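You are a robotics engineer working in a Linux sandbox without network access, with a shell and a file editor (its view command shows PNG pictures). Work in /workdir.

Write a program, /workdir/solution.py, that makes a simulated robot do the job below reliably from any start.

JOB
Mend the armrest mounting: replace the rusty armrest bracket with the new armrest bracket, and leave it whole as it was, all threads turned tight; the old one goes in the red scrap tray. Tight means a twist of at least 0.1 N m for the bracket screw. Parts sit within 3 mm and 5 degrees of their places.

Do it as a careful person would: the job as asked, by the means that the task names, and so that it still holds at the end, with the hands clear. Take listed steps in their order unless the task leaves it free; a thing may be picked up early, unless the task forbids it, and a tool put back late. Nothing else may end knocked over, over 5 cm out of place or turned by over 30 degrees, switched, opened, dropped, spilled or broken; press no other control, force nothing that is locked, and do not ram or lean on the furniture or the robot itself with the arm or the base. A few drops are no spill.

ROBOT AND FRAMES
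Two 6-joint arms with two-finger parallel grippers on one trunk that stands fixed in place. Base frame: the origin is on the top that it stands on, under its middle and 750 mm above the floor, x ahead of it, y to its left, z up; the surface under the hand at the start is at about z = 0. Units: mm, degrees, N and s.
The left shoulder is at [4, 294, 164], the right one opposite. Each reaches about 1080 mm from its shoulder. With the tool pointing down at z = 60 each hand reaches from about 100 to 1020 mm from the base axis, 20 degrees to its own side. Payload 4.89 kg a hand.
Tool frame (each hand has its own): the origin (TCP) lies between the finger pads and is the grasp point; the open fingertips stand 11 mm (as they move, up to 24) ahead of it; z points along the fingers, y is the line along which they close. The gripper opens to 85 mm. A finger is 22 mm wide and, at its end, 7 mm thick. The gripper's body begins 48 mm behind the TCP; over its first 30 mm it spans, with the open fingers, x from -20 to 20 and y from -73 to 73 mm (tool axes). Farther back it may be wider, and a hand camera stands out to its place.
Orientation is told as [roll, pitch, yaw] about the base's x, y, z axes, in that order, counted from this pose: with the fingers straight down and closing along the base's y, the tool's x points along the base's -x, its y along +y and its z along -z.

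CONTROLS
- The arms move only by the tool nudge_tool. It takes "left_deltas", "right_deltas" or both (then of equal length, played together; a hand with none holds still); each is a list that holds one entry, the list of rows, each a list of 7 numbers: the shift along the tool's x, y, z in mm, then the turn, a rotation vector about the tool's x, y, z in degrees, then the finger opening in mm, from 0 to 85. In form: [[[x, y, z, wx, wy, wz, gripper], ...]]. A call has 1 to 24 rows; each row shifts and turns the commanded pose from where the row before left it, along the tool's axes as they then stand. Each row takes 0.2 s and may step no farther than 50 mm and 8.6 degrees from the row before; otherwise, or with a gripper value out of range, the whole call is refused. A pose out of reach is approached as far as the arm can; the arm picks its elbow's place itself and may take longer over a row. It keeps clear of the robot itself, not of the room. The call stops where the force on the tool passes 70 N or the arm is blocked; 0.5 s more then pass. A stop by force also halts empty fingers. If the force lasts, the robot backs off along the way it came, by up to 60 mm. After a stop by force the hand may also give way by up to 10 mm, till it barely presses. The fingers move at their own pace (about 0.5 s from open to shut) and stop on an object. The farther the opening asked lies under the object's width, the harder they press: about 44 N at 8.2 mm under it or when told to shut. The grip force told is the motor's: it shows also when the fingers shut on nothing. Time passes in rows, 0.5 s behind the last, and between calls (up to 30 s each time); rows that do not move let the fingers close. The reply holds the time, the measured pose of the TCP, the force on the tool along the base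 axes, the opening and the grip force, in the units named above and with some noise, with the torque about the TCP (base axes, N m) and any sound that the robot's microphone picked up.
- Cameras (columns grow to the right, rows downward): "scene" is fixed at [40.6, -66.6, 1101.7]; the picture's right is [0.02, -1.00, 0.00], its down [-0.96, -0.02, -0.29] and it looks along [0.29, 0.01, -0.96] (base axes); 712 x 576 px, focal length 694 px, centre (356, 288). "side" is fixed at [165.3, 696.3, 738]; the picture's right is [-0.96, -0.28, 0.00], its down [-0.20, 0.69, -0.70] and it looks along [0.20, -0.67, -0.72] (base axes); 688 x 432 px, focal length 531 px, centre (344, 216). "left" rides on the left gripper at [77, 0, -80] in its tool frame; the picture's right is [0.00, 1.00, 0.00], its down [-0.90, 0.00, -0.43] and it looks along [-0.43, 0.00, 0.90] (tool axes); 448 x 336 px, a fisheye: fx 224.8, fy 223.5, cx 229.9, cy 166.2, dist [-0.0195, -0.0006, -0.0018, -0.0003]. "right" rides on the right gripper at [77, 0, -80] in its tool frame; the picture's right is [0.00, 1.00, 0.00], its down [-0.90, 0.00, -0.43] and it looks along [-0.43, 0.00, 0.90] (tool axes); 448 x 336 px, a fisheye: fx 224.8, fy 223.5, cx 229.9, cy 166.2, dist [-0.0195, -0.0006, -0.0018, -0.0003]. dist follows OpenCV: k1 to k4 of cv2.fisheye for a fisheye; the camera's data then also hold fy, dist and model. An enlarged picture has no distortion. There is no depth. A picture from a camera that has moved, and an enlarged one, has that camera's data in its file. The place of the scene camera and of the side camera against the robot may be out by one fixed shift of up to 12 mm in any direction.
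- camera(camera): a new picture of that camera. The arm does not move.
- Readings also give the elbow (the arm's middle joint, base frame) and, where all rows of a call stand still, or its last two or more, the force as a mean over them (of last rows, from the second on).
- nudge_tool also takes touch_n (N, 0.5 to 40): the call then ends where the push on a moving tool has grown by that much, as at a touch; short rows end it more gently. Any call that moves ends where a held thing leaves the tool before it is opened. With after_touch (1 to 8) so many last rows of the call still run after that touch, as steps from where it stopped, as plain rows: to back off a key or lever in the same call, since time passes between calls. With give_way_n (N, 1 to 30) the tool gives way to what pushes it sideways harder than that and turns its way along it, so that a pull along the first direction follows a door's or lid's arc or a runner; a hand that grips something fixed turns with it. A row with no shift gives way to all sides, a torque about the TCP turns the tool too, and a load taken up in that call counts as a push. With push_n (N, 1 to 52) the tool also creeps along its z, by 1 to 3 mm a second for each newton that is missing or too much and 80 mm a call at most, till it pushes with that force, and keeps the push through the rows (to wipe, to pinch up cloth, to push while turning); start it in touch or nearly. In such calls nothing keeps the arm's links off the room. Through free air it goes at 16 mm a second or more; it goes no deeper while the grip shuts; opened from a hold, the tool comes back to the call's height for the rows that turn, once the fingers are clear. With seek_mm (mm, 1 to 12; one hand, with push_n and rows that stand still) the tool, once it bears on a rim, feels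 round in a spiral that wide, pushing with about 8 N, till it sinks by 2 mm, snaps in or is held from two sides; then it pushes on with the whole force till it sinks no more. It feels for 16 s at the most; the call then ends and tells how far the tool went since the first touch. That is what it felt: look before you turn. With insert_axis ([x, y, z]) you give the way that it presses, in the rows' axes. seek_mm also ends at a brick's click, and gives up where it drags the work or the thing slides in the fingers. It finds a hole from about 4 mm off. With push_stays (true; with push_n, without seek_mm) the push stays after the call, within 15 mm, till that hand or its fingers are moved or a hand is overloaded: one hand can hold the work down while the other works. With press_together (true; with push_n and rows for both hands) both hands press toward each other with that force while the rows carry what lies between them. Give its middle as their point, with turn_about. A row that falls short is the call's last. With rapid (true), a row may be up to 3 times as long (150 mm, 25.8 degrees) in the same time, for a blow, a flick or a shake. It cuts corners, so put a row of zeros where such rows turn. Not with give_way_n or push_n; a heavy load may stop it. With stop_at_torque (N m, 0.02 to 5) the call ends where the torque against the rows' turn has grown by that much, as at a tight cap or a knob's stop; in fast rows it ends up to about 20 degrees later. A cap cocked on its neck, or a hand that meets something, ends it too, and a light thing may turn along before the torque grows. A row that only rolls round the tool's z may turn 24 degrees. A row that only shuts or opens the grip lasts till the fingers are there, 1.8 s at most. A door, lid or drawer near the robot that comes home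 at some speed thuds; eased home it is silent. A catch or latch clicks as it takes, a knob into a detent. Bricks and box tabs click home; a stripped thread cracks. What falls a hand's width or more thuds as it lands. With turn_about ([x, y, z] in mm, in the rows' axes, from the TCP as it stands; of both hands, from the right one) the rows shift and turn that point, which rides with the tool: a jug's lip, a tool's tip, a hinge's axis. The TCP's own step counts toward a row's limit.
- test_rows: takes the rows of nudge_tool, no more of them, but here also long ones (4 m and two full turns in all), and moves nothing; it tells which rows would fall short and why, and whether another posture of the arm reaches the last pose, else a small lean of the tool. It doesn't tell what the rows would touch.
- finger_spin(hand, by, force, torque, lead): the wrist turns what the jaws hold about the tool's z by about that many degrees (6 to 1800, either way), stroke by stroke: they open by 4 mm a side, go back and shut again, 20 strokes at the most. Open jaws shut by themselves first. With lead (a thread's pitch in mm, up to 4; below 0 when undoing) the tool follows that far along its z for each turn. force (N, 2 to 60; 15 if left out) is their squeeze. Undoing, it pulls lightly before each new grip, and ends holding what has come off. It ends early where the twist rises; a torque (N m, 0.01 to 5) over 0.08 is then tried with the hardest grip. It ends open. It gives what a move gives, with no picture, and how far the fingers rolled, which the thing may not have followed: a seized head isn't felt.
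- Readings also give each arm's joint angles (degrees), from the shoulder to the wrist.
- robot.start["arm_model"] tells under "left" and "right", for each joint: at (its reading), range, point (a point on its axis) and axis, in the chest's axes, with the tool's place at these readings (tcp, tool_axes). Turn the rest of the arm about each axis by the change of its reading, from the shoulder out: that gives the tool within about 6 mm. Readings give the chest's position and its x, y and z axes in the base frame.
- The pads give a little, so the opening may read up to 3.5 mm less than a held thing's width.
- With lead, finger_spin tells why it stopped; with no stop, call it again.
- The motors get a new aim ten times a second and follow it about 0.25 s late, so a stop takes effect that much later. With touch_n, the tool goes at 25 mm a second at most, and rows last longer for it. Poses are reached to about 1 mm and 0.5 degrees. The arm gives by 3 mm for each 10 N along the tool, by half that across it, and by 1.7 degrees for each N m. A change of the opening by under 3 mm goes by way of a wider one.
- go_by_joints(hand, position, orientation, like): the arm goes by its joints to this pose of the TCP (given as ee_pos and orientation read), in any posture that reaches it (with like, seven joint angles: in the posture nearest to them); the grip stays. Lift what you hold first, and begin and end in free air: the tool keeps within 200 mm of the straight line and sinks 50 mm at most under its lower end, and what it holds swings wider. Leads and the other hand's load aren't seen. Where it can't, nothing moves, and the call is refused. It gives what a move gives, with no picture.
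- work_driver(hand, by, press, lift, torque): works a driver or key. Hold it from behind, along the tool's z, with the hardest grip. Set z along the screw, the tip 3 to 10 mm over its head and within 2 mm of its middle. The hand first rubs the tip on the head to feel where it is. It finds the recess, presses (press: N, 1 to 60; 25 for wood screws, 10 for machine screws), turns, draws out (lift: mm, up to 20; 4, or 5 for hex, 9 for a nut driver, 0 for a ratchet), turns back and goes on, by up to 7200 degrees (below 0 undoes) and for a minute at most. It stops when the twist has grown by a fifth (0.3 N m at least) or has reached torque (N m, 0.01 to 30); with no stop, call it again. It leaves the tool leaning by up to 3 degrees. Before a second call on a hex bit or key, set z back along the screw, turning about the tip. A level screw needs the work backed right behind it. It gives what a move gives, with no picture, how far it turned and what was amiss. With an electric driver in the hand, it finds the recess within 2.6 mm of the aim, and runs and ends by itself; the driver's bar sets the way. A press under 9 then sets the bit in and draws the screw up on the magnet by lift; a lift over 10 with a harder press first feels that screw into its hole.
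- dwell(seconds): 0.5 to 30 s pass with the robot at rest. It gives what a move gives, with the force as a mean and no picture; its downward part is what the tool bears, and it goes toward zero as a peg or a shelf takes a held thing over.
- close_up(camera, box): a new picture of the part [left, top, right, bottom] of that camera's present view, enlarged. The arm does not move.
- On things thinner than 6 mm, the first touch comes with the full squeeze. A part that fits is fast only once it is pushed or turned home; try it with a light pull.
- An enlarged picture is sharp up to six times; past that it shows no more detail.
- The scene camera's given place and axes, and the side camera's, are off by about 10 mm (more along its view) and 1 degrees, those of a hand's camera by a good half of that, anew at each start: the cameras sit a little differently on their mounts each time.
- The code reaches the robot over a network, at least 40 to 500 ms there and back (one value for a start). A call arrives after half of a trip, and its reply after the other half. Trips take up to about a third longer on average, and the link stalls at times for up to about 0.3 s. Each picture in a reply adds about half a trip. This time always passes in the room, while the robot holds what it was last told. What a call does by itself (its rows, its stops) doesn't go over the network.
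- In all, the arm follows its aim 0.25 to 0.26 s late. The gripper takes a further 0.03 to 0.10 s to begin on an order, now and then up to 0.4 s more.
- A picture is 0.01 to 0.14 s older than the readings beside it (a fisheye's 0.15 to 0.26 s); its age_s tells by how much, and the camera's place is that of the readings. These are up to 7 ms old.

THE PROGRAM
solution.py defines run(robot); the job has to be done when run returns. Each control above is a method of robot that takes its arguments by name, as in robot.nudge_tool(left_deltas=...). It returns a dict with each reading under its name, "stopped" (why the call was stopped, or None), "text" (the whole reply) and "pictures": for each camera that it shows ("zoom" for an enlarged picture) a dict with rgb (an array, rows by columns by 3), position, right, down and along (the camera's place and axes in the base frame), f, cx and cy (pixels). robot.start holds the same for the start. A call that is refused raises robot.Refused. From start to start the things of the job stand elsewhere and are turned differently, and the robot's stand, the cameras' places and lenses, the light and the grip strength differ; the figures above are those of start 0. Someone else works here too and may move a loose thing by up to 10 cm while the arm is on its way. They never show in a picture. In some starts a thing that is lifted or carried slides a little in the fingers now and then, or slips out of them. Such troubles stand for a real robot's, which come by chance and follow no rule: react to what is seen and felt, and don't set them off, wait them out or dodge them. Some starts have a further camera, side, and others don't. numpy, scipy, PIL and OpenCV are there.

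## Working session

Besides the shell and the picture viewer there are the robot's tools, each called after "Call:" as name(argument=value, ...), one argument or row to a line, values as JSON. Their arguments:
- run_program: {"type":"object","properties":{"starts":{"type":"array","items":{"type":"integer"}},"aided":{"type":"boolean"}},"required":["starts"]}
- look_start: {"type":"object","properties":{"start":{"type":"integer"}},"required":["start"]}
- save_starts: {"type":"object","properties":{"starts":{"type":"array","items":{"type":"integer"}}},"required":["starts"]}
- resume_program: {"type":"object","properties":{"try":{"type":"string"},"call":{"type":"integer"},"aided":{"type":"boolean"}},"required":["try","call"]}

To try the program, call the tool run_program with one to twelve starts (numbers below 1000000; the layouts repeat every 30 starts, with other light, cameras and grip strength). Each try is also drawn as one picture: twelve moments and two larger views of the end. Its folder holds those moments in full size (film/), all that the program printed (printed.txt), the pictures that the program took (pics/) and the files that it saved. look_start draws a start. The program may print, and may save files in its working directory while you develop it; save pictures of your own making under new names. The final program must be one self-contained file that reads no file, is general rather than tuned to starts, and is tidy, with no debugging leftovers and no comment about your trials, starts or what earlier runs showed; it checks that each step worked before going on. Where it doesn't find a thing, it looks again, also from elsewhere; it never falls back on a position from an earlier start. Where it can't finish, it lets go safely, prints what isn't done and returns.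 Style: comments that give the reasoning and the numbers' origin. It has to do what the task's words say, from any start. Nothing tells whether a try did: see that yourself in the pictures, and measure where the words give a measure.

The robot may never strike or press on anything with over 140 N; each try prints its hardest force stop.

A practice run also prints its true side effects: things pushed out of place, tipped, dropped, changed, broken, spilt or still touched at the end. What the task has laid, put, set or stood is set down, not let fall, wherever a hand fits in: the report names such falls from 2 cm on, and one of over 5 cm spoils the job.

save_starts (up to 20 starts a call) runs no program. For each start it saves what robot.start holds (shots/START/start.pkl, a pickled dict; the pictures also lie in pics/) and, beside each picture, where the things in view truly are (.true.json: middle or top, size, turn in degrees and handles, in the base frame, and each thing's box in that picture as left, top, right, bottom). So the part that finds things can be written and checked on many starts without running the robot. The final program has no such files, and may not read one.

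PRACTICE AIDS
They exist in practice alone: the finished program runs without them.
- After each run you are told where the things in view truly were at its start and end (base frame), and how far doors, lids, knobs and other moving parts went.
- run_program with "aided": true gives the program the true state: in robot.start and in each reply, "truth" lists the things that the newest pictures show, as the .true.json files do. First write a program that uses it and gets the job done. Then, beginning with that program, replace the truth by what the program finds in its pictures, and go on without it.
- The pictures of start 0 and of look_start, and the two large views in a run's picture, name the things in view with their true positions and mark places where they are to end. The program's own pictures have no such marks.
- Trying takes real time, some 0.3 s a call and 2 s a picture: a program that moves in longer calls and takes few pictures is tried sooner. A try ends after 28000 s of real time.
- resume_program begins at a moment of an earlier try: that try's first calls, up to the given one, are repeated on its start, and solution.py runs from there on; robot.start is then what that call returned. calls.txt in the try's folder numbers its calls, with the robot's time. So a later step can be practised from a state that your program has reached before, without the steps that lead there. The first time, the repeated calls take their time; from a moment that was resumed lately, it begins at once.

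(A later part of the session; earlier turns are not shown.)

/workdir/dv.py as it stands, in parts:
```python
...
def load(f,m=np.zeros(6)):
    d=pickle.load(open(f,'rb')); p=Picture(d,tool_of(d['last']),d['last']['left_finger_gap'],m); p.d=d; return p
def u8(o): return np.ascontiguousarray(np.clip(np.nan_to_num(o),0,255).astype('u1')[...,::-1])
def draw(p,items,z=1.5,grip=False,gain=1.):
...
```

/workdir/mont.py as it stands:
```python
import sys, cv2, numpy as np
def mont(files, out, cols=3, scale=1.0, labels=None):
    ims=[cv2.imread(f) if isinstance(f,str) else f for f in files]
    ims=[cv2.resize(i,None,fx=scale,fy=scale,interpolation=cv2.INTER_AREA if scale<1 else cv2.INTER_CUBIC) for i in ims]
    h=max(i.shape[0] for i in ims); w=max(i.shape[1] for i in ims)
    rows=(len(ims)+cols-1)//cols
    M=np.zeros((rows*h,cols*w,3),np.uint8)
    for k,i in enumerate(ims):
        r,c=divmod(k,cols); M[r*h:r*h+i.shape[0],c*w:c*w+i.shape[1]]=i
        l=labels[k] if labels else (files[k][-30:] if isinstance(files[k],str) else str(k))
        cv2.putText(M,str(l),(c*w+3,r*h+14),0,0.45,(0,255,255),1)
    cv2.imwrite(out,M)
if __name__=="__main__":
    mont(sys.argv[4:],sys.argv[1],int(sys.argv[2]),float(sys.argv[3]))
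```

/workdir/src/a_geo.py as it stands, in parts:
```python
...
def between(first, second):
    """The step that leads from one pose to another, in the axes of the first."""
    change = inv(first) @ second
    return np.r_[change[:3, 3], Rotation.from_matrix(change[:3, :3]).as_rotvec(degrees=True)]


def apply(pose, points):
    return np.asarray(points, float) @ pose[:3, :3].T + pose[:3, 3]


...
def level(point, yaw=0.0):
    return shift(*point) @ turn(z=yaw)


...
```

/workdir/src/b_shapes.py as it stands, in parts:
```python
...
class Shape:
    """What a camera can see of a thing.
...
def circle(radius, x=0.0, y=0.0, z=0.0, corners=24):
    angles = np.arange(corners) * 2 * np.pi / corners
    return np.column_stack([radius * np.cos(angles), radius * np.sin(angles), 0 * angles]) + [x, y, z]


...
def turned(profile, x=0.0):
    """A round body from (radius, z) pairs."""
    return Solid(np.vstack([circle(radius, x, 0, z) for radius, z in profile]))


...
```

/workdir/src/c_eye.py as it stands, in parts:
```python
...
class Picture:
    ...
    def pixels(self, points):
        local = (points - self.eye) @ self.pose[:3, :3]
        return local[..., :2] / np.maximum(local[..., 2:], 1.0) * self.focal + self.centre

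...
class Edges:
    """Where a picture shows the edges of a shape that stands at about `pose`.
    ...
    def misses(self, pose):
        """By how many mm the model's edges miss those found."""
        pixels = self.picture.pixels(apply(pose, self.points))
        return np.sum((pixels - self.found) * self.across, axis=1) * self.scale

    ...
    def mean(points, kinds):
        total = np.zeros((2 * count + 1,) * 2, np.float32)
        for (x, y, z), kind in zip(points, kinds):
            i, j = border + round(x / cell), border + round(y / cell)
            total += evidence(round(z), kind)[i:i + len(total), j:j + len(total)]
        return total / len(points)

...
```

```bash
cd /workdir; python3 -c "
import pickle
L=pickle.load(open('layouts.pkl','rb'))
print(type(L), len(L))
k=list(L)[0] if isinstance(L,dict) else 0
print(L[k])
"; cat e2.py | head -120
```

```text
<class 'dict'> 30
{'armrest bracket': (304.0, 89.0, 37.0, -105.0), 'screw cover': (405.0, -95.0, 84.0, -90.0), 'rusty armrest bracket': (405.0, -70.0, 79.0, -90.0), 'typist seat': (405.0, -250.0, 43.0, -90.0), 'seat leaflet': (628.0, 211.0, 133.0, -91.0), 'screw block': (465.0, 90.0, 6.0, -90.0), 'bracket rest': (304.0, 89.0, 14.0, -105.0), 'electric cross screwdriver': (263.0, 429.0, 159.0, 15.0), 'cross screwdriver': (344.0, 450.0, 101.0, 15.0), 'red scrap tray': (243.0, 256.0, 13.0, -90.0), 'tool block': None}
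L='left'; Rt='right'
def upd(b):
    if not hasattr(b,'T'): b.T={}
    for t in b.truth or []:
        if 'centre' in t and (t['name']!='armrest bracket' or t['centre'][1]>-200) and (t['name']!='screw cover' or t['centre'][1]>-290): b.T[t['name'][:32]]=t
def look(b,P,half,name,h=L):
    b.grip(h,b.gap[h]); b.zoom_at(h,P,half,name); upd(b)
def scr(b): print('   screws',[(t['centre'],t['tilt']) for t in b.truth if t['name']=='bracket screw'])
def over(b,p,R,z,**k):
    q,Q=b.pose(L); b.move(L,[q[0],q[1],max(z,q[2])],step=30); b.move(L,[p[0],p[1],max(z,q[2])],R,**k); b.goto(L,np.array(p,float),R,step=30)
def take_driver(b,D,yaw,tag):
    over(b,[D[0],D[1],260],down(yaw),300,gap=65); b.goto(L,np.array([D[0],D[1],207.]),down(yaw),step=15)
    b.grip(L,0); b.st(L,'grip'); b.move(L,[D[0],D[1],290],step=10); b.move(L,[D[0],D[1],410]); b.st(L,'lift')
    look(b,b.pose(L)[0]-[0,0,190],38,tag+'_tip_air'); look(b,b.pose(L)[0]-[0,0,98],70,tag+'_bar')
def put_driver(b,D,yaw,tag):
    over(b,[D[0],D[1],290],down(yaw),410); look(b,[D[0],D[1],75],38,tag+'_stand')
    r=b.move(L,[D[0],D[1],200],down(yaw),step=5,touch_n=6); b.st(L,'driver back')
    b.grip(L,65); b.move(L,[D[0],D[1],300],step=20); look(b,[D[0],D[1],200],70,tag+'_back'); print(b.T['electric cross screwdriver'])

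def piv(b): return np.array([t['pivot'] for t in b.truth if 'shaft' in t['name']][0])
def bar(b): return [t['now'] for t in b.truth if 'way bar' in t['name']]
def drive(b,P,top,tag,first):
    over(b,[P[0],P[1],top+205+8],down(0),410 if first else 310); look(b,[P[0],P[1],82],38,tag+'_aim')
    e=np.array([P[0],P[1],top+4])-piv(b); print('aim err',e)
    b.goto(L,b.pose(L)[0]+e,down(0))
    b.move(L,b.pose(L)[0]-[0,0,12],step=1,touch_n=3); b.st(L,'touch')
    for i in range(3):
        r=b.call('nudge_tool',left_deltas=[[[0,0,0,0,0,0,0]]*12],push_n=12); b.st(L,'push'); b.extra(r)
    b.rel(L,[0,0,15]); look(b,[P[0],P[1],82],38,tag+'_done'); scr(b)
def switch(b,sign,tag):
    B=np.array([420,40,330.]); over(b,B+[0,0,100],down(45),430)
    R=rpy(0,-80,45); a=R[:,2]
    b.move(Rt,B-a*120+[60,-60,0],R,gap=85); b.move(Rt,B-a*120,R); b.goto(Rt,B,R,step=20); b.st(Rt,'fork')
    look(b,B,70,tag+'_0'); look(b,B,90,tag+'_r',Rt); print(bar(b))
    y=down(45)[:,1]
    for i in range(2):
        r=b.move(Rt,B-sign*y*21,R,step=1,touch_n=6); b.st(Rt,'bar'); b.st(L); b.extra(r); look(b,B,70,tag+'_%d'%(i+1)); print(bar(b))
    b.move(Rt,B,R); b.move(Rt,B-a*120,R); b.move(Rt,[480,-480,400],down(0))
def carry_screw(b,A,za,B,zb,tag):
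    over(b,[A[0],A[1],za+22],down(0),150,gap=25); look(b,[A[0],A[1],za-19],38,tag+'_a')
    b.goto(L,np.array([A[0],A[1],za]),down(0),step=8); b.grip(L,0); b.st(L,'grip'); b.rel(L,[0,0,20],n=4) if 0 else b.move(L,[A[0],A[1],za+25],step=5)
    over(b,[B[0],B[1],zb+15],down(0),150); look(b,[B[0],B[1],zb-15],38,tag+'_b'); scr(b)
    b.move(L,[B[0],B[1],zb-4],down(0),step=2,touch_n=3); b.st(L,'in')
def run(robot):
    b=Bot(robot); upd(b)
    X,Y=405,-95; D=[263,429]; dy=15; K=[465,90]
    b.move(Rt,[480,-480,400],down(0),step=50)
    V=[(0,64.5,330,0),(0,64.5,190,0),(-80,64.5,210,45),(-80,85,210,-45),(0,45,230,50),(80,64.5,210,-45),(80,85,300,0)]
    for k,(az,el,d,side) in enumerate(V):
        p,R=look_pose([*K,12],d,az,el); p=p+R[:,1]*side
        b.move(L,p,R,step=50); look(b,[*K,12],13000/d+8,'c%d'%k)
    over(b,[X,Y,150],down(0),200,gap=50)
    b.move(L,[X,Y,101],down(0),step=10); b.grip(L,0)
    b.move(L,[X,Y,150],down(0),step=10); look(b,[X-30,Y,135],130,'cover_held')
    b.move(L,[X+40,Y-110,150],down(0)); b.move(L,[X+40,Y-110,102],down(0),step=15)
    b.move(L,[X+40,Y-110,85],down(0),step=2,touch_n=4); b.grip(L,50); b.rel(L,[0,0,40])
    over(b,[X+45,Y,180],down(0),180); look(b,[X,Y,75],110,'screws')
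    take_driver(b,D,dy,'d1')
    for k,u in enumerate((-66,0,66)): drive(b,[X+u,Y],79,'undo%d'%k,k==0)
    put_driver(b,D,dy,'d1')
    over(b,[X+45,Y,180],down(0),300); look(b,[X,Y,75],110,'screws_out')
    for k,u in enumerate((-66,0,66)):
        carry_screw(b,[X+u,Y],102.5,[K[0],K[1]+34*(k-1)],37,'out%d'%k); b.grip(L,22); b.rel(L,[0,0,30])
    over(b,[K[0],K[1],150],down(0),150,gap=70); look(b,[*K,12],70,'block_full'); scr(b)
    over(b,[X,Y+61,140],down(90),180,gap=66); look(b,[X,Y+10,75],135,'rusty_above')
    b.goto(L,np.array([X,Y+61,103.]),down(90),step=10); b.grip(L,0); b.st(L,'rusty grip')
    b.move(L,[X,Y+61,130],step=4); b.st(L); b.move(L,[X,Y+61,180]); look(b,[X,Y+5,152],160,'rusty_held'); b.st(L); print(b.T['rusty armrest bracket'])
    over(b,[243,256+36,70],down(90),180); b.move(L,[243,256+36,40],step=2,touch_n=4); b.st(L,'tray'); b.grip(L,66); b.rel(L,[0,0,45])
    over(b,[243,256+36,220],down(90),220); look(b,[243,256,10],130,'tray_full'); print(b.T['rusty armrest bracket'])
    over(b,[X+45,Y,180],down(0),220); look(b,[X,Y,75],110,'pins')
    over(b,[X,Y+61,150],down(90),180); look(b,[X,Y,75],135,'pins90')
    N=np.array([304,89.])+36*np.array([np.cos(np.radians(75)),np.sin(np.radians(75))])
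    over(b,[*N,110],down(75),180); look(b,[304,80,33],135,'new_above')
    b.goto(L,np.array([*N,61.]),down(75),step=10); b.grip(L,0); b.st(L,'new grip')
    b.move(L,[*N,90],step=5); b.move(L,[*N,160]); over(b,[X,Y+61,122],down(90),160); look(b,[X,Y+5,95],160,'new_held'); b.st(L); print(b.T['armrest bracket'])
    b.move(L,[X,Y+61,98],down(90),step=2,touch_n=5); b.st(L,'on pins'); b.grip(L,66); b.rel(L,[0,0,45])
    over(b,[X+45,Y,180],down(0),180); look(b,[X,Y,75],110,'new_on'); print(b.T['armrest bracket'])
    for k,u in enumerate((-66,0,66)):
        carry_screw(b,[K[0],K[1]+34*(k-1)],37.5,[X+u,Y],103,'in%d'%k)
        if k==1: r=b.call('finger_spin',hand=L,by=360,lead=1.0,force=15); b.st(L,'spin'); b.extra(r)
        b.grip(L,22); b.rel(L,[0,0,30])
    over(b,[X+45,Y,180],down(0),180); look(b,[X,Y,75],110,'screws_loose'); scr(b)
    take_driver(b,D,dy,'d2')
    switch(b,1,'sw1')
    for k,u in enumerate((-66,0,66)): drive(b,[X+u,Y],85,'do%d'%k,k==0)
    switch(b,-1,'sw2')
    put_driver(b,D,dy,'d2')
    over(b,[X+45,Y,180],down(0),300); look(b,[X,Y,75],110,'screws_tight')
    over(b,[X+85,Y-110,180],down(0),180,gap=50); look(b,[X+40,Y-110,87],120,'cover_lying'); C=b.T['screw cover']; print(C)
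    over(b,[*C['centre'][:2],110],down(C['yaw']+90),150); b.goto(L,np.array([*C['centre'][:2],96.]),down(C['yaw']+90),step=5); b.grip(L,0)
    over(b,[X,Y,120],down(0),140); look(b,[X-30,Y,105],130,'cover_held2')
    b.move(L,[X,Y,95],down(0),step=2,touch_n=5); b.st(L,'cover on'); b.grip(L,50); b.rel(L,[0,0,45])
    over(b,[X+45,Y,200],down(0),200); look(b,[X,Y,85],110,'end')
```

```bash
cd /workdir; R=runs/014_start0; python3 mont.py v/a.png 4 0.8 $R/screws.png $R/screws_out.png $R/out0_a.png $R/out0_b.png $R/block_full.png $R/pins.png $R/pins90.png $R/new_held.png $R/in0_a.png $R/in0_b.png $R/screws_loose.png $R/screws_tight.png; python3 -c "
import cv2; print(cv2.imread('v/a.png').shape)"
```

```text
(1074, 1432, 3)
```

View /workdir/v/a.png

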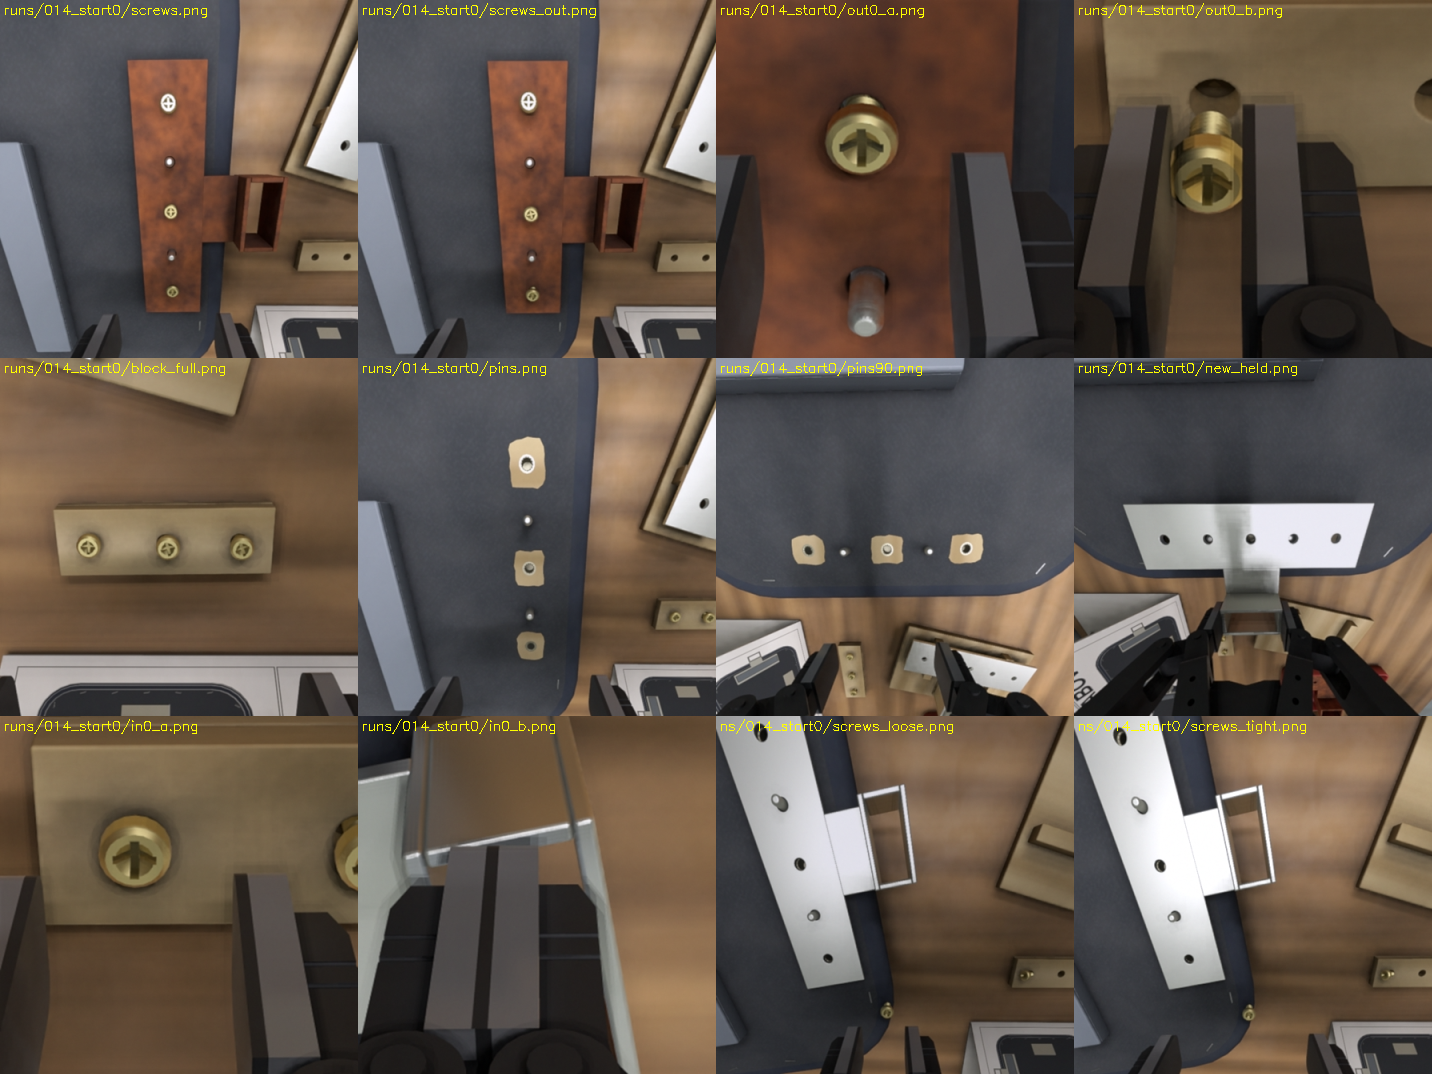

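```bash
cd /workdir; R=runs/014_start0; python3 mont.py v/a.png 4 0.8 $R/d1_tip_air.png $R/d1_bar.png $R/undo0_aim.png $R/undo1_done.png $R/d1_stand.png $R/d1_back.png runs/016_start0/do1_aim.png runs/017_start0/do0_done.png runs/020_start5/driver1.png runs/020_start5/driver2.png $R/cover_held.png $R/sw1_1.png
```

```text
(no output)
```

View /workdir/v/a.png

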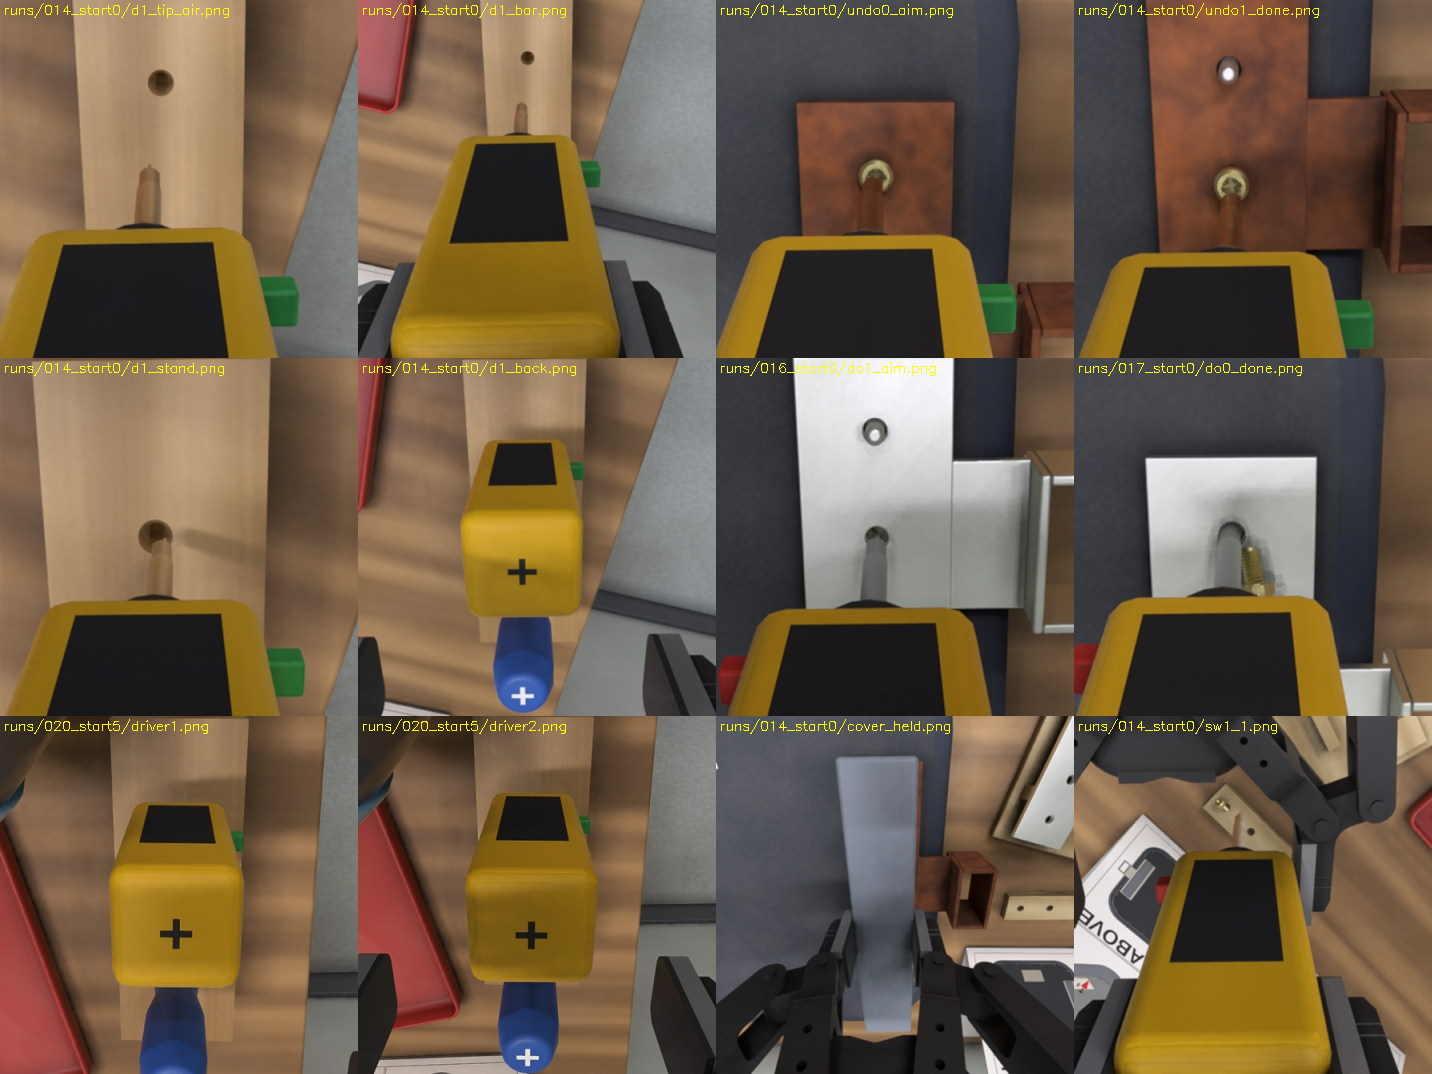

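```bash
cd /workdir; grep -n "work_driver" e*.py runs/*/solution.py | cut -c1-220 | head -20; ls runs; grep -l work_driver runs/*/calls.txt
```

```text
e5.py:111:    r=b.call('work_driver',hand=L,by=360,press=10,lift=4,torque=.2); b.st(L,'wd'); b.extra(r); b.rel(L,[0,0,15]); look(b,P,38,'c3'); scy(b)
runs/007_start0/solution.py:76:    r=b.call('work_driver',hand=L,by=-3600,press=10); b.st(L,'undo'); b.extra(r)
runs/007_start0/solution.py:78:    r=b.call('work_driver',hand=L,by=-360,press=5,lift=20); b.st(L,'draw'); b.extra(r)
runs/008_start0/solution.py:76:    r=b.call('work_driver',hand=L,by=-3600,press=10,lift=4); b.st(L,'undo'); b.extra(r)
runs/008_start0/solution.py:78:    r=b.call('work_driver',hand=L,by=-360,press=5,lift=20); b.st(L,'draw'); b.extra(r)
runs/009_start0/solution.py:80:        r=b.call('work_driver',hand=L,by=-360,press=5,lift=20); b.st(L,'draw'); b.extra(r)
runs/013_start0/solution.py:109:            r=b.call('work_driver',hand=L,by=[-2400,-720][k-1],press=10,lift=4); b.st(L,'undo'); b.extra(r)
runs/019_start0/solution.py:182:    r=b.call('work_driver',hand=L,by=360,press=10,lift=4,torque=.2); b.st(L,'wd'); b.extra(r); b.rel(L,[0,0,15]); look(b,P,38,'c3'); scy(b)
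003_start7
004_start0
005_start0
006_start0
007_start0
008_start0
009_start0
010_start0
011_start0
012_start13
012_start15
012_start2
012_start8
013_start0
014_start0
015_start0
016_start0
017_start0
018_start0
019_start0
020_start1
020_start10
020_start11
020_start12
020_start14
020_start16
020_start3
020_start4
020_start5
020_start6
020_start7
020_start9
021_start14
runs/008_start0/calls.txt
runs/009_start0/calls.txt
runs/010_start0/calls.txt
runs/011_start0/calls.txt
runs/013_start0/calls.txt
runs/019_start0/calls.txt
```

```bash
cd /workdir; for r in 008 009 010 011 013 019; do echo "== $r"; grep -A3 -E "^(undo|draw|wd)" runs/${r}_start0/printed.txt | cut -c1-330 | head -14; done; sed -n 66,90p runs/009_start0/solution.py
```

```text
== 008
undo t 130.0 [404.3, -93.4, 265.5] [-0.1, 0.1, -0.5] F [-0.7, -0.2, -3.1] T [-0.05, 0.05, 0.01] gap 46.4 40.8 stop: it comes no further out
   > turned: 0.0
   > stopped: it comes no further out
   screws [([339.0, -95.0, 72.0], 0, -90.0), ([405.0, -94.0, 78.0], 0, -6.0)] [[405.0, -94.0, 83.0]]
draw t 224.2 [403.3, -95.5, 266.0] [-0.3, -0.1, 65.6] F [-0.1, 0.1, -3.5] T [0.01, 0.02, -0.02] gap 46.4 40.1 stop: the bit has found no recess
   > turned: 0.0
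   > stopped: the bit has found no recess
   screws [([339.0, -95.0, 72.0], 0, -90.0), ([405.0, -95.0, 78.0], 0, -122.0)] [[405.0, -95.0, 83.0]]
== 009
draw t 226.9 [405.9, -95.1, 267.0] [0.1, 0.4, 65.5] F [0.2, 0.3, -3.5] T [0.02, 0.01, 0.01] gap 45.9 39.4 stop: the bit has found no recess
   > turned: 0.0
   > stopped: the bit has found no recess
   screws [([339.0, -95.0, 72.0], 0, -90.0), ([405.0, -95.0, 78.0], 0, -166.0)] [[405.0, -95.0, 84.0]]
== 010
== 011
== 013
undo t 174.6 [404.9, -92.7, 288.1] [-0.7, -0.2, -0.4] F [0.3, -0.3, -3.5] T [-0.01, -0.02, -0.01] gap 41.9 43.6 stop: it comes no further out
   > turned: 0.0
   > stopped: it comes no further out
   screws [([405.0, -95.0, 78.0], 0)]
--
undo t 267.8 [474.6, -92.9, 288.3] [-0.6, 0.7, 0.0] F [0.1, -0.4, -3.8] T [-0.02, 0.03, -0.01] gap 41.9 43.1 stop: it comes no further out
   > turned: 0.0
   > stopped: it comes no further out
   screws [([471.0, -95.0, 78.0], 0)]
== 019
undo t 115.9 [405.0, -94.3, 103.2] [0.3, 0.0, -60.3] F [0.7, 0.4, 1.7] T [0.02, 0.01, 0.03] gap 0.1 33.9 stop: stopped in row 8 (left hand): the held thing left the tool; the commanded pose is now the measured one
undo t 124.6 [404.9, -95.1, 101.3] [0.2, -0.1, 106.5] F [0.4, 2.1, 3.6] T [0.03, 0.01, -0.03] gap 10.3 43.9 stop: None
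undo t 134.6 [404.8, -94.8, 101.7] [-0.4, 0.4, 106.4] F [-1.1, 0.5, 2.4] T [0.0, -0.01, -0.02] gap 10.3 44.2 stop: None
undo t 144.8 [405.0, -95.5, 101.5] [0.1, 0.1, 106.0] F [-0.2, 1.9, 3.4] T [-0.05, 0.04, 0.03] gap 10.3 43.1 stop: None
undo t 154.2 [404.9, -95.2, 101.0] [0.1, 0.2, 106.7] F [0.4, -2.9, -0.6] T [-0.02, -0.03, -0.01] gap 10.5 43.7 stop: None
undo t 162.7 [405.1, -95.0, 101.3] [0.1, 0.0, 106.4] F [0.9, 0.3, 0.7] T [0.0, 0.05, -0.02] gap 10.8 43.3 stop: None
undo t 172.7 [404.8, -94.9, 101.4] [-0.1, 0.1, 106.5] F [2.3, -0.3, 2.3] T [-0.01, -0.07, 0.02] gap 10.7 43.8 stop: None
undo t 182.8 [405.1, -94.8, 101.3] [0.0, 0.1, 106.5] F [-0.8, -0.6, 2.9] T [-0.02, 0.0, 0.0] gap 10.9 43.5 stop: None
   screws [([405.0, -95.0, 78.0], -18.0, 0)]
lifted t 189.6 [405.1, -95.4, 120.0] [0.4, 0.1, 0.3] F [0.0, -0.5, -0.3] T [0.01, -0.01, 0.0] gap 10.6 43.9 stop: None
   screws [([405.0, -95.0, 95.0], -17.0, 1)]
--
undo t 304.5 [340.0, -94.3, 103.6] [-0.1, 0.2, 102.1] F [1.7, 0.9, 5.1] T [-0.03, -0.04, 0.03] gap 0.4 34.2 stop: None
   screws [([339.0, -95.0, 72.0], -161.0, 0)]
def look_pose(target,dist,azim,elev):
    """hand pose whose camera looks at target from azim (direction of view) and elev below level"""
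    a,e=np.radians([azim,elev]); al=np.array([np.cos(a)*np.cos(e),np.sin(a)*np.cos(e),-np.sin(e)])
    R=rpy(0,-(64.5-elev),azim)
    c=np.array(target,float)-dist*al
    return c-R@[77,0,-80],R
def scr(b): print('   screws',[(t['centre'],t['tilt'],t['yaw']) for t in b.truth if t['name']=='bracket screw'],[t.get('pivot') for t in b.truth if 'shaft' in t['name']])
def run(robot):
    b=Bot(robot); L='left'; Rt='right'; b.gap[L]=0
    b.st(L)
    p,R=b.pose(L)
    b.move(L,p+[0,0,10],step=1); b.st(L)
    b.zoom_at(Rt,[405,-95,90],28,'a0'); scr(b)
    if max(t['centre'][2] for t in b.truth if t['name']=='bracket screw')<81:
        r=b.call('work_driver',hand=L,by=-360,press=5,lift=20); b.st(L,'draw'); b.extra(r)
    b.zoom_at(Rt,[405,-95,100],28,'a1'); scr(b)
    b.rel(L,[0,0,20]); b.st(L)
    b.zoom_at(L,b.pose(L)[0]-[0,0,185],28,'a2')
    b.zoom_at(Rt,[405,-95,110],35,'a3'); scr(b)
```

```bash
cd /workdir; cat > t6.py <<'E'
from dv import *
M=pickle.load(open('M20.pkl','rb')); m=M['runs/014_start0']
F=['014_start0/out0_a','014_start0/out1_a','014_start0/out0_b','014_start0/out2_b','014_start0/in0_a','017_start0/in0_b','017_start0/in1_b','017_start0/in2_b','015_start0/in1_b','019_start0/b1','019_start0/b2','019_start0/c3']
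ims=[]
for f in F:
    p=load('runs/'+f+'.pkl',m); S=[t for t in p.d['truth'] if t['name']=='bracket screw']
    if not S: print(f,'none'); continue
    S.sort(key=lambda t:norm(p.pixels(np.array(t['centre'],float))-p.centre)); t=S[0]; print(f,t,p.tool[:3,3],p.d['last']['left_finger_gap'])
    c=p.pixels(np.array(t['centre'],float)); s=norm(p.eye-t['centre'])/p.focal; h=13/s
    A=np.array([[h/170,0,c[0]-h],[0,h/170,c[1]-h]])
    ims.append(cv2.warpAffine(u8(p.d['rgb']),A,(340,340),flags=cv2.WARP_INVERSE_MAP|cv2.INTER_CUBIC))
mont(ims,'v/a.png',4,1)
E
python3 t6.py | cut -c1-260; python3 -c "
import pickle,glob
s=pickle.load(open(glob.glob('/workdir/shots/*/start.pkl')[0],'rb')); print(s['arm_model']['left']); print({k:v for k,v in s['pictures']['left'].items() if k!='rgb'}); print([k for k in s])"
```

```text
014_start0/out0_a {'name': 'bracket screw', 'centre': [339.0, -95.0, 78.0], 'size': [11.0, 11.0, 15.0], 'yaw': 179.0, 'tilt': 0, 'foot_top_z': [70.0, 85.0]} [339.1 -94.6 124.8] 25.2
014_start0/out1_a {'name': 'bracket screw', 'centre': [405.0, -95.0, 78.0], 'size': [11.0, 11.0, 15.0], 'yaw': -76.0, 'tilt': 0, 'foot_top_z': [70.0, 85.0]} [404.9 -94.5 124.5] 24.9
014_start0/out0_b {'name': 'bracket screw', 'centre': [464.0, 56.0, 26.0], 'size': [11.0, 11.0, 15.0], 'yaw': 179.0, 'tilt': 0, 'foot_top_z': [19.0, 34.0]} [465.2  55.7  51.9] 10.7
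014_start0/out2_b {'name': 'bracket screw', 'centre': [466.0, 123.0, 28.0], 'size': [11.0, 11.0, 15.0], 'yaw': -159.0, 'tilt': 3, 'foot_top_z': [20.0, 35.0]} [464.9 123.2  51.4] 10.9
014_start0/in0_a {'name': 'bracket screw', 'centre': [465.0, 55.0, 12.0], 'size': [11.0, 11.0, 15.0], 'yaw': 179.0, 'tilt': 0, 'foot_top_z': [4.0, 19.0]} [465.8  56.5  59.9] 24.8
017_start0/in0_b {'name': 'bracket screw', 'centre': [338.0, -94.0, 92.0], 'size': [11.0, 11.0, 15.0], 'yaw': 178.0, 'tilt': 1, 'foot_top_z': [84.0, 99.0]} [339.2 -94.6 117. ] 10.7
017_start0/in1_b {'name': 'bracket screw', 'centre': [406.0, -95.0, 92.0], 'size': [11.0, 11.0, 15.0], 'yaw': -75.0, 'tilt': 0, 'foot_top_z': [84.0, 100.0]} [404.9 -95.5 117.2] 10.3
017_start0/in2_b {'name': 'bracket screw', 'centre': [471.0, -95.0, 91.0], 'size': [11.0, 11.0, 15.0], 'yaw': -159.0, 'tilt': 1, 'foot_top_z': [83.0, 99.0]} [470.8 -94.7 118.3] 10.3
015_start0/in1_b {'name': 'bracket screw', 'centre': [405.0, -95.0, 91.0], 'size': [11.0, 11.0, 15.0], 'yaw': -75.0, 'tilt': 1, 'foot_top_z': [83.0, 98.0]} [405.4 -94.6 116.7] 10.5
019_start0/b1 {'name': 'bracket screw', 'centre': [405.0, -95.0, 78.0], 'size': [11.0, 11.0, 15.0], 'yaw': -18.0, 'tilt': 0, 'foot_top_z': [70.0, 85.0]} [405.2 -94.6 100. ] 20.5
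019_start0/b2 {'name': 'bracket screw', 'centre': [405.0, -95.0, 95.0], 'size': [11.0, 11.0, 15.0], 'yaw': -17.0, 'tilt': 1, 'foot_top_z': [88.0, 103.0]} [405.1 -95.5 119.9] 10.6
019_start0/c3 {'name': 'bracket screw', 'centre': [339.0, -95.0, 71.0], 'size': [11.0, 11.0, 15.0], 'yaw': 103.0, 'tilt': 0, 'foot_top_z': [64.0, 79.0]} [345.9 -92.4 280.2] 42.2
{'at': [24.85, 2.58, 0.0, 85.52, 88.1, 89.99, 24.84], 'range': [[-170.0, 170.0], [-95.0, 112.0], [0.0, 0.0], [2.0, 164.0], [-66.0, 273.0], [-170.0, 170.0], [-175.0, 175.0]], 'point': [[60.0, 420.0, 0.0], [2.0, 294.8, 0.0], [2.0, 294.8, 0.0], [74.4, 405.6, 424.6], [429.9, 241.0, 437.6], [376.6, 125.7, 437.6], [467.3, 83.7, 337.6]], 'axis': [[0.0, 0.0, -1.0], [0.4202, 0.9074, 0.0], [0.0, 0.0, 0.0], [0.4202, 0.9074, 0.0], [-0.4202, -0.9074, 0.0], [0.9074, -0.4202, 0.0], [0.0, 0.0001, 1.0]], 'slides': [False, False, False, False, False, False, False], 'tcp': [467.3, 83.7, 195.6], 'tool_axes': [[-1.0, 0.0001, 0.0], [0.0001, 1.0, -0.0001], [0.0, -0.0001, -1.0]]}
{'position': array([390.2,  83. , 439.4]), 'right': array([ 2.4e-03,  1.0e+00, -1.0e-04]), 'down': array([ 0.9028, -0.002 ,  0.4301]), 'along': array([ 0.4301, -0.0011, -0.9028]), 'f': 224.8, 'cx': 229.9, 'cy': 166.2, 'fy': 223.5, 'dist': array([-0.0195, -0.0006, -0.0018, -0.0003]), 'model': 'fisheye', 'age_s': 0.179}
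['stopped', 'text', 't', 'left_ee_pos', 'left_orientation', 'left_wrist_force', 'left_ft_torque', 'left_finger_gap', 'left_gripper_force', 'left_joint angles', 'left_elbow', 'right_ee_pos', 'right_orientation', 'right_wrist_force', 'right_ft_torque', 'right_finger_gap', 'right_gripper_force', 'right_joint angles', 'right_elbow', 'chest position', 'chest axes', 'pictures', 'arm_model']
```

View /workdir/v/a.png

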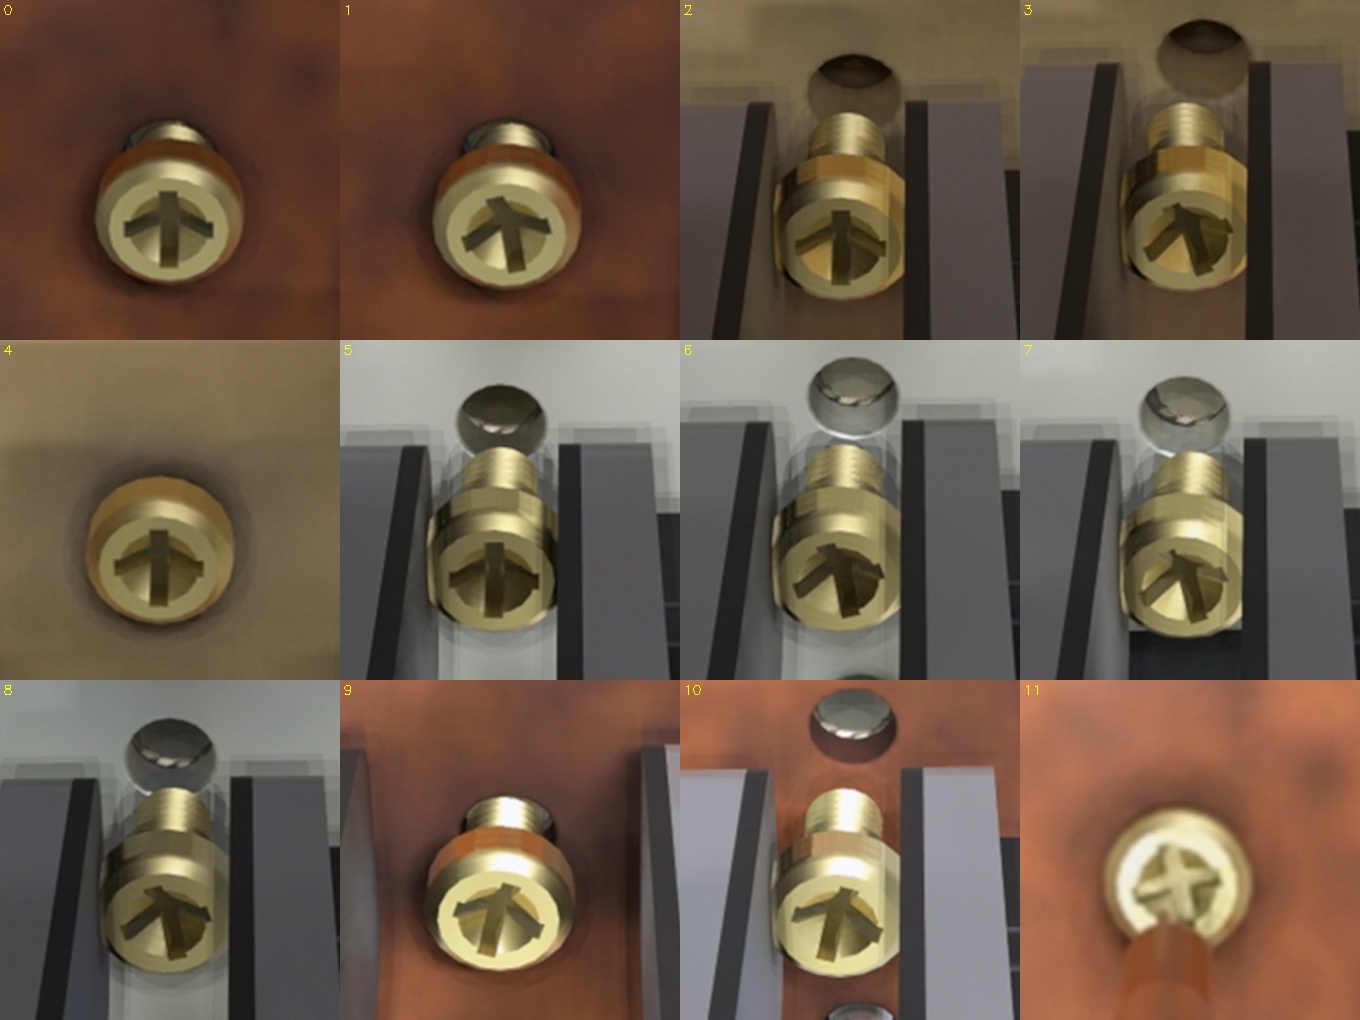

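```bash
cd /workdir; cat > t6.py <<'E'
from dv import *
from scipy.optimize import minimize
M=pickle.load(open('M20.pkl','rb')); m=M['runs/014_start0']
F=['014_start0/out0_a','014_start0/out1_a','014_start0/out0_b','014_start0/out2_b','014_start0/in0_a','017_start0/in0_b','017_start0/in1_b','017_start0/in2_b','015_start0/in1_b','019_start0/b1','019_start0/b2','019_start0/c3']
def screw(rt=4.4,zs=1.6,rh=5.5,rs=2.95,ch=.6,ri=3.0):
    return Shape([turned([(rt,0),(rh,-zs),(rh,-4)]),turned([(rs,-4),(rs,-15+ch),(rs-ch,-15)])],marks=[(circle(rt),UP),(circle(ri),UP)],spacing=1)
D=[]
for f in F:
    p=load('runs/'+f+'.pkl',m); S=[t for t in p.d['truth'] if t['name']=='bracket screw']
    S.sort(key=lambda t:norm(p.pixels(np.array(t['centre'],float))-p.centre)); t=S[0]
    D.append((p,level(np.array(t['centre'])+[0,0,7.3])))
def ev(par,show=False):
    sh=screw(**par); qs=[];ims=[];res=[]
    for p,K in D:
        T,q=fit(sh,[p],K,[1.5,1.5,1.5,4,4,0],1.0); e=Edges(p,sh,T,.5); qs.append(np.sum(e.weight*e.clear*np.exp(-(e.misses(T)/.12)**2))/e.weight.sum()); res.append(between(K,T))
        if show:
            print(between(K,T),'%.2f'%q)
            im=draw(p,[(sh,T)],3); c=p.pixels(apply(T,[0,0,-7]))*3; s=norm(p.eye-T[:3,3])/p.focal; h=11/s*3
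            ims.append(cv2.warpAffine(im,np.array([[h/170,0,c[0]-h],[0,h/170,c[1]-h]]),(340,340),flags=cv2.WARP_INVERSE_MAP|cv2.INTER_CUBIC))
    if show: mont(ims,'v/a.png',4,1)
    return np.mean(qs),np.mean(res,0)
par=dict(rt=4.4,zs=1.6,rh=5.5,rs=2.95,ch=.6,ri=3.0)
for k,vs in (('rt',(4.1,4.25,4.4,4.55)),('ri',(2.8,2.95,3.1,3.25)),('zs',(1,1.4,1.8,2.2)),('rs',(2.7,2.85,3)),('ch',(.3,.6,.9,1.2)),('rh',(5.35,5.5))):
    r=[ev({**par,k:v})[0] for v in vs]; par[k]=vs[int(np.argmax(r))]; print(k,np.round(r,3))
print(par,ev(par,True))
E
python3 t6.py | cut -c1-260
```

```text
rt [0.34 0.35 0.34 0.34]
ri [0.37 0.36 0.35 0.33]
zs [0.34 0.38 0.38 0.38]
rs [0.39 0.38 0.38]
ch [0.38 0.39 0.39 0.39]
rh [0.4  0.39]
[-0.7   0.26  2.58 -1.03 -3.47  0.  ] 0.97
[ 0.53  0.17 -1.16 -1.9  -6.66  0.  ] 0.71
[-1.37  0.28  2.48 -1.91  2.37  0.  ] 0.84
[-0.93  0.32  2.57  0.02 -0.94  0.  ] 0.87
[-0.72  0.67  1.   -0.64 -4.66  0.  ] 0.82
[-1.11 -0.2   1.28  2.48 -6.2   0.  ] 0.80
[-0.85 -0.04  0.93 -0.45 -3.39  0.  ] 0.84
[-1.37 -0.12  2.2  -0.66  1.06  0.  ] 0.81
[-0.04  0.51  0.28 -1.51 -4.85  0.  ] 0.82
[ 2.05 -0.31 -3.5   0.47 -8.54  0.  ] 0.71
[ 1.19 -0.05 -1.75 -0.59  1.23  0.  ] 0.86
[ -0.27  -0.03   1.08  -6.23 -11.13   0.  ] 0.69
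{'rt': 4.25, 'zs': 2.2, 'rh': 5.35, 'rs': 2.7, 'ch': 0.9, 'ri': 2.8} (np.float64(0.39682341235363144), array([-0.3 ,  0.12,  0.67, -1.  , -3.77,  0.  ]))
```

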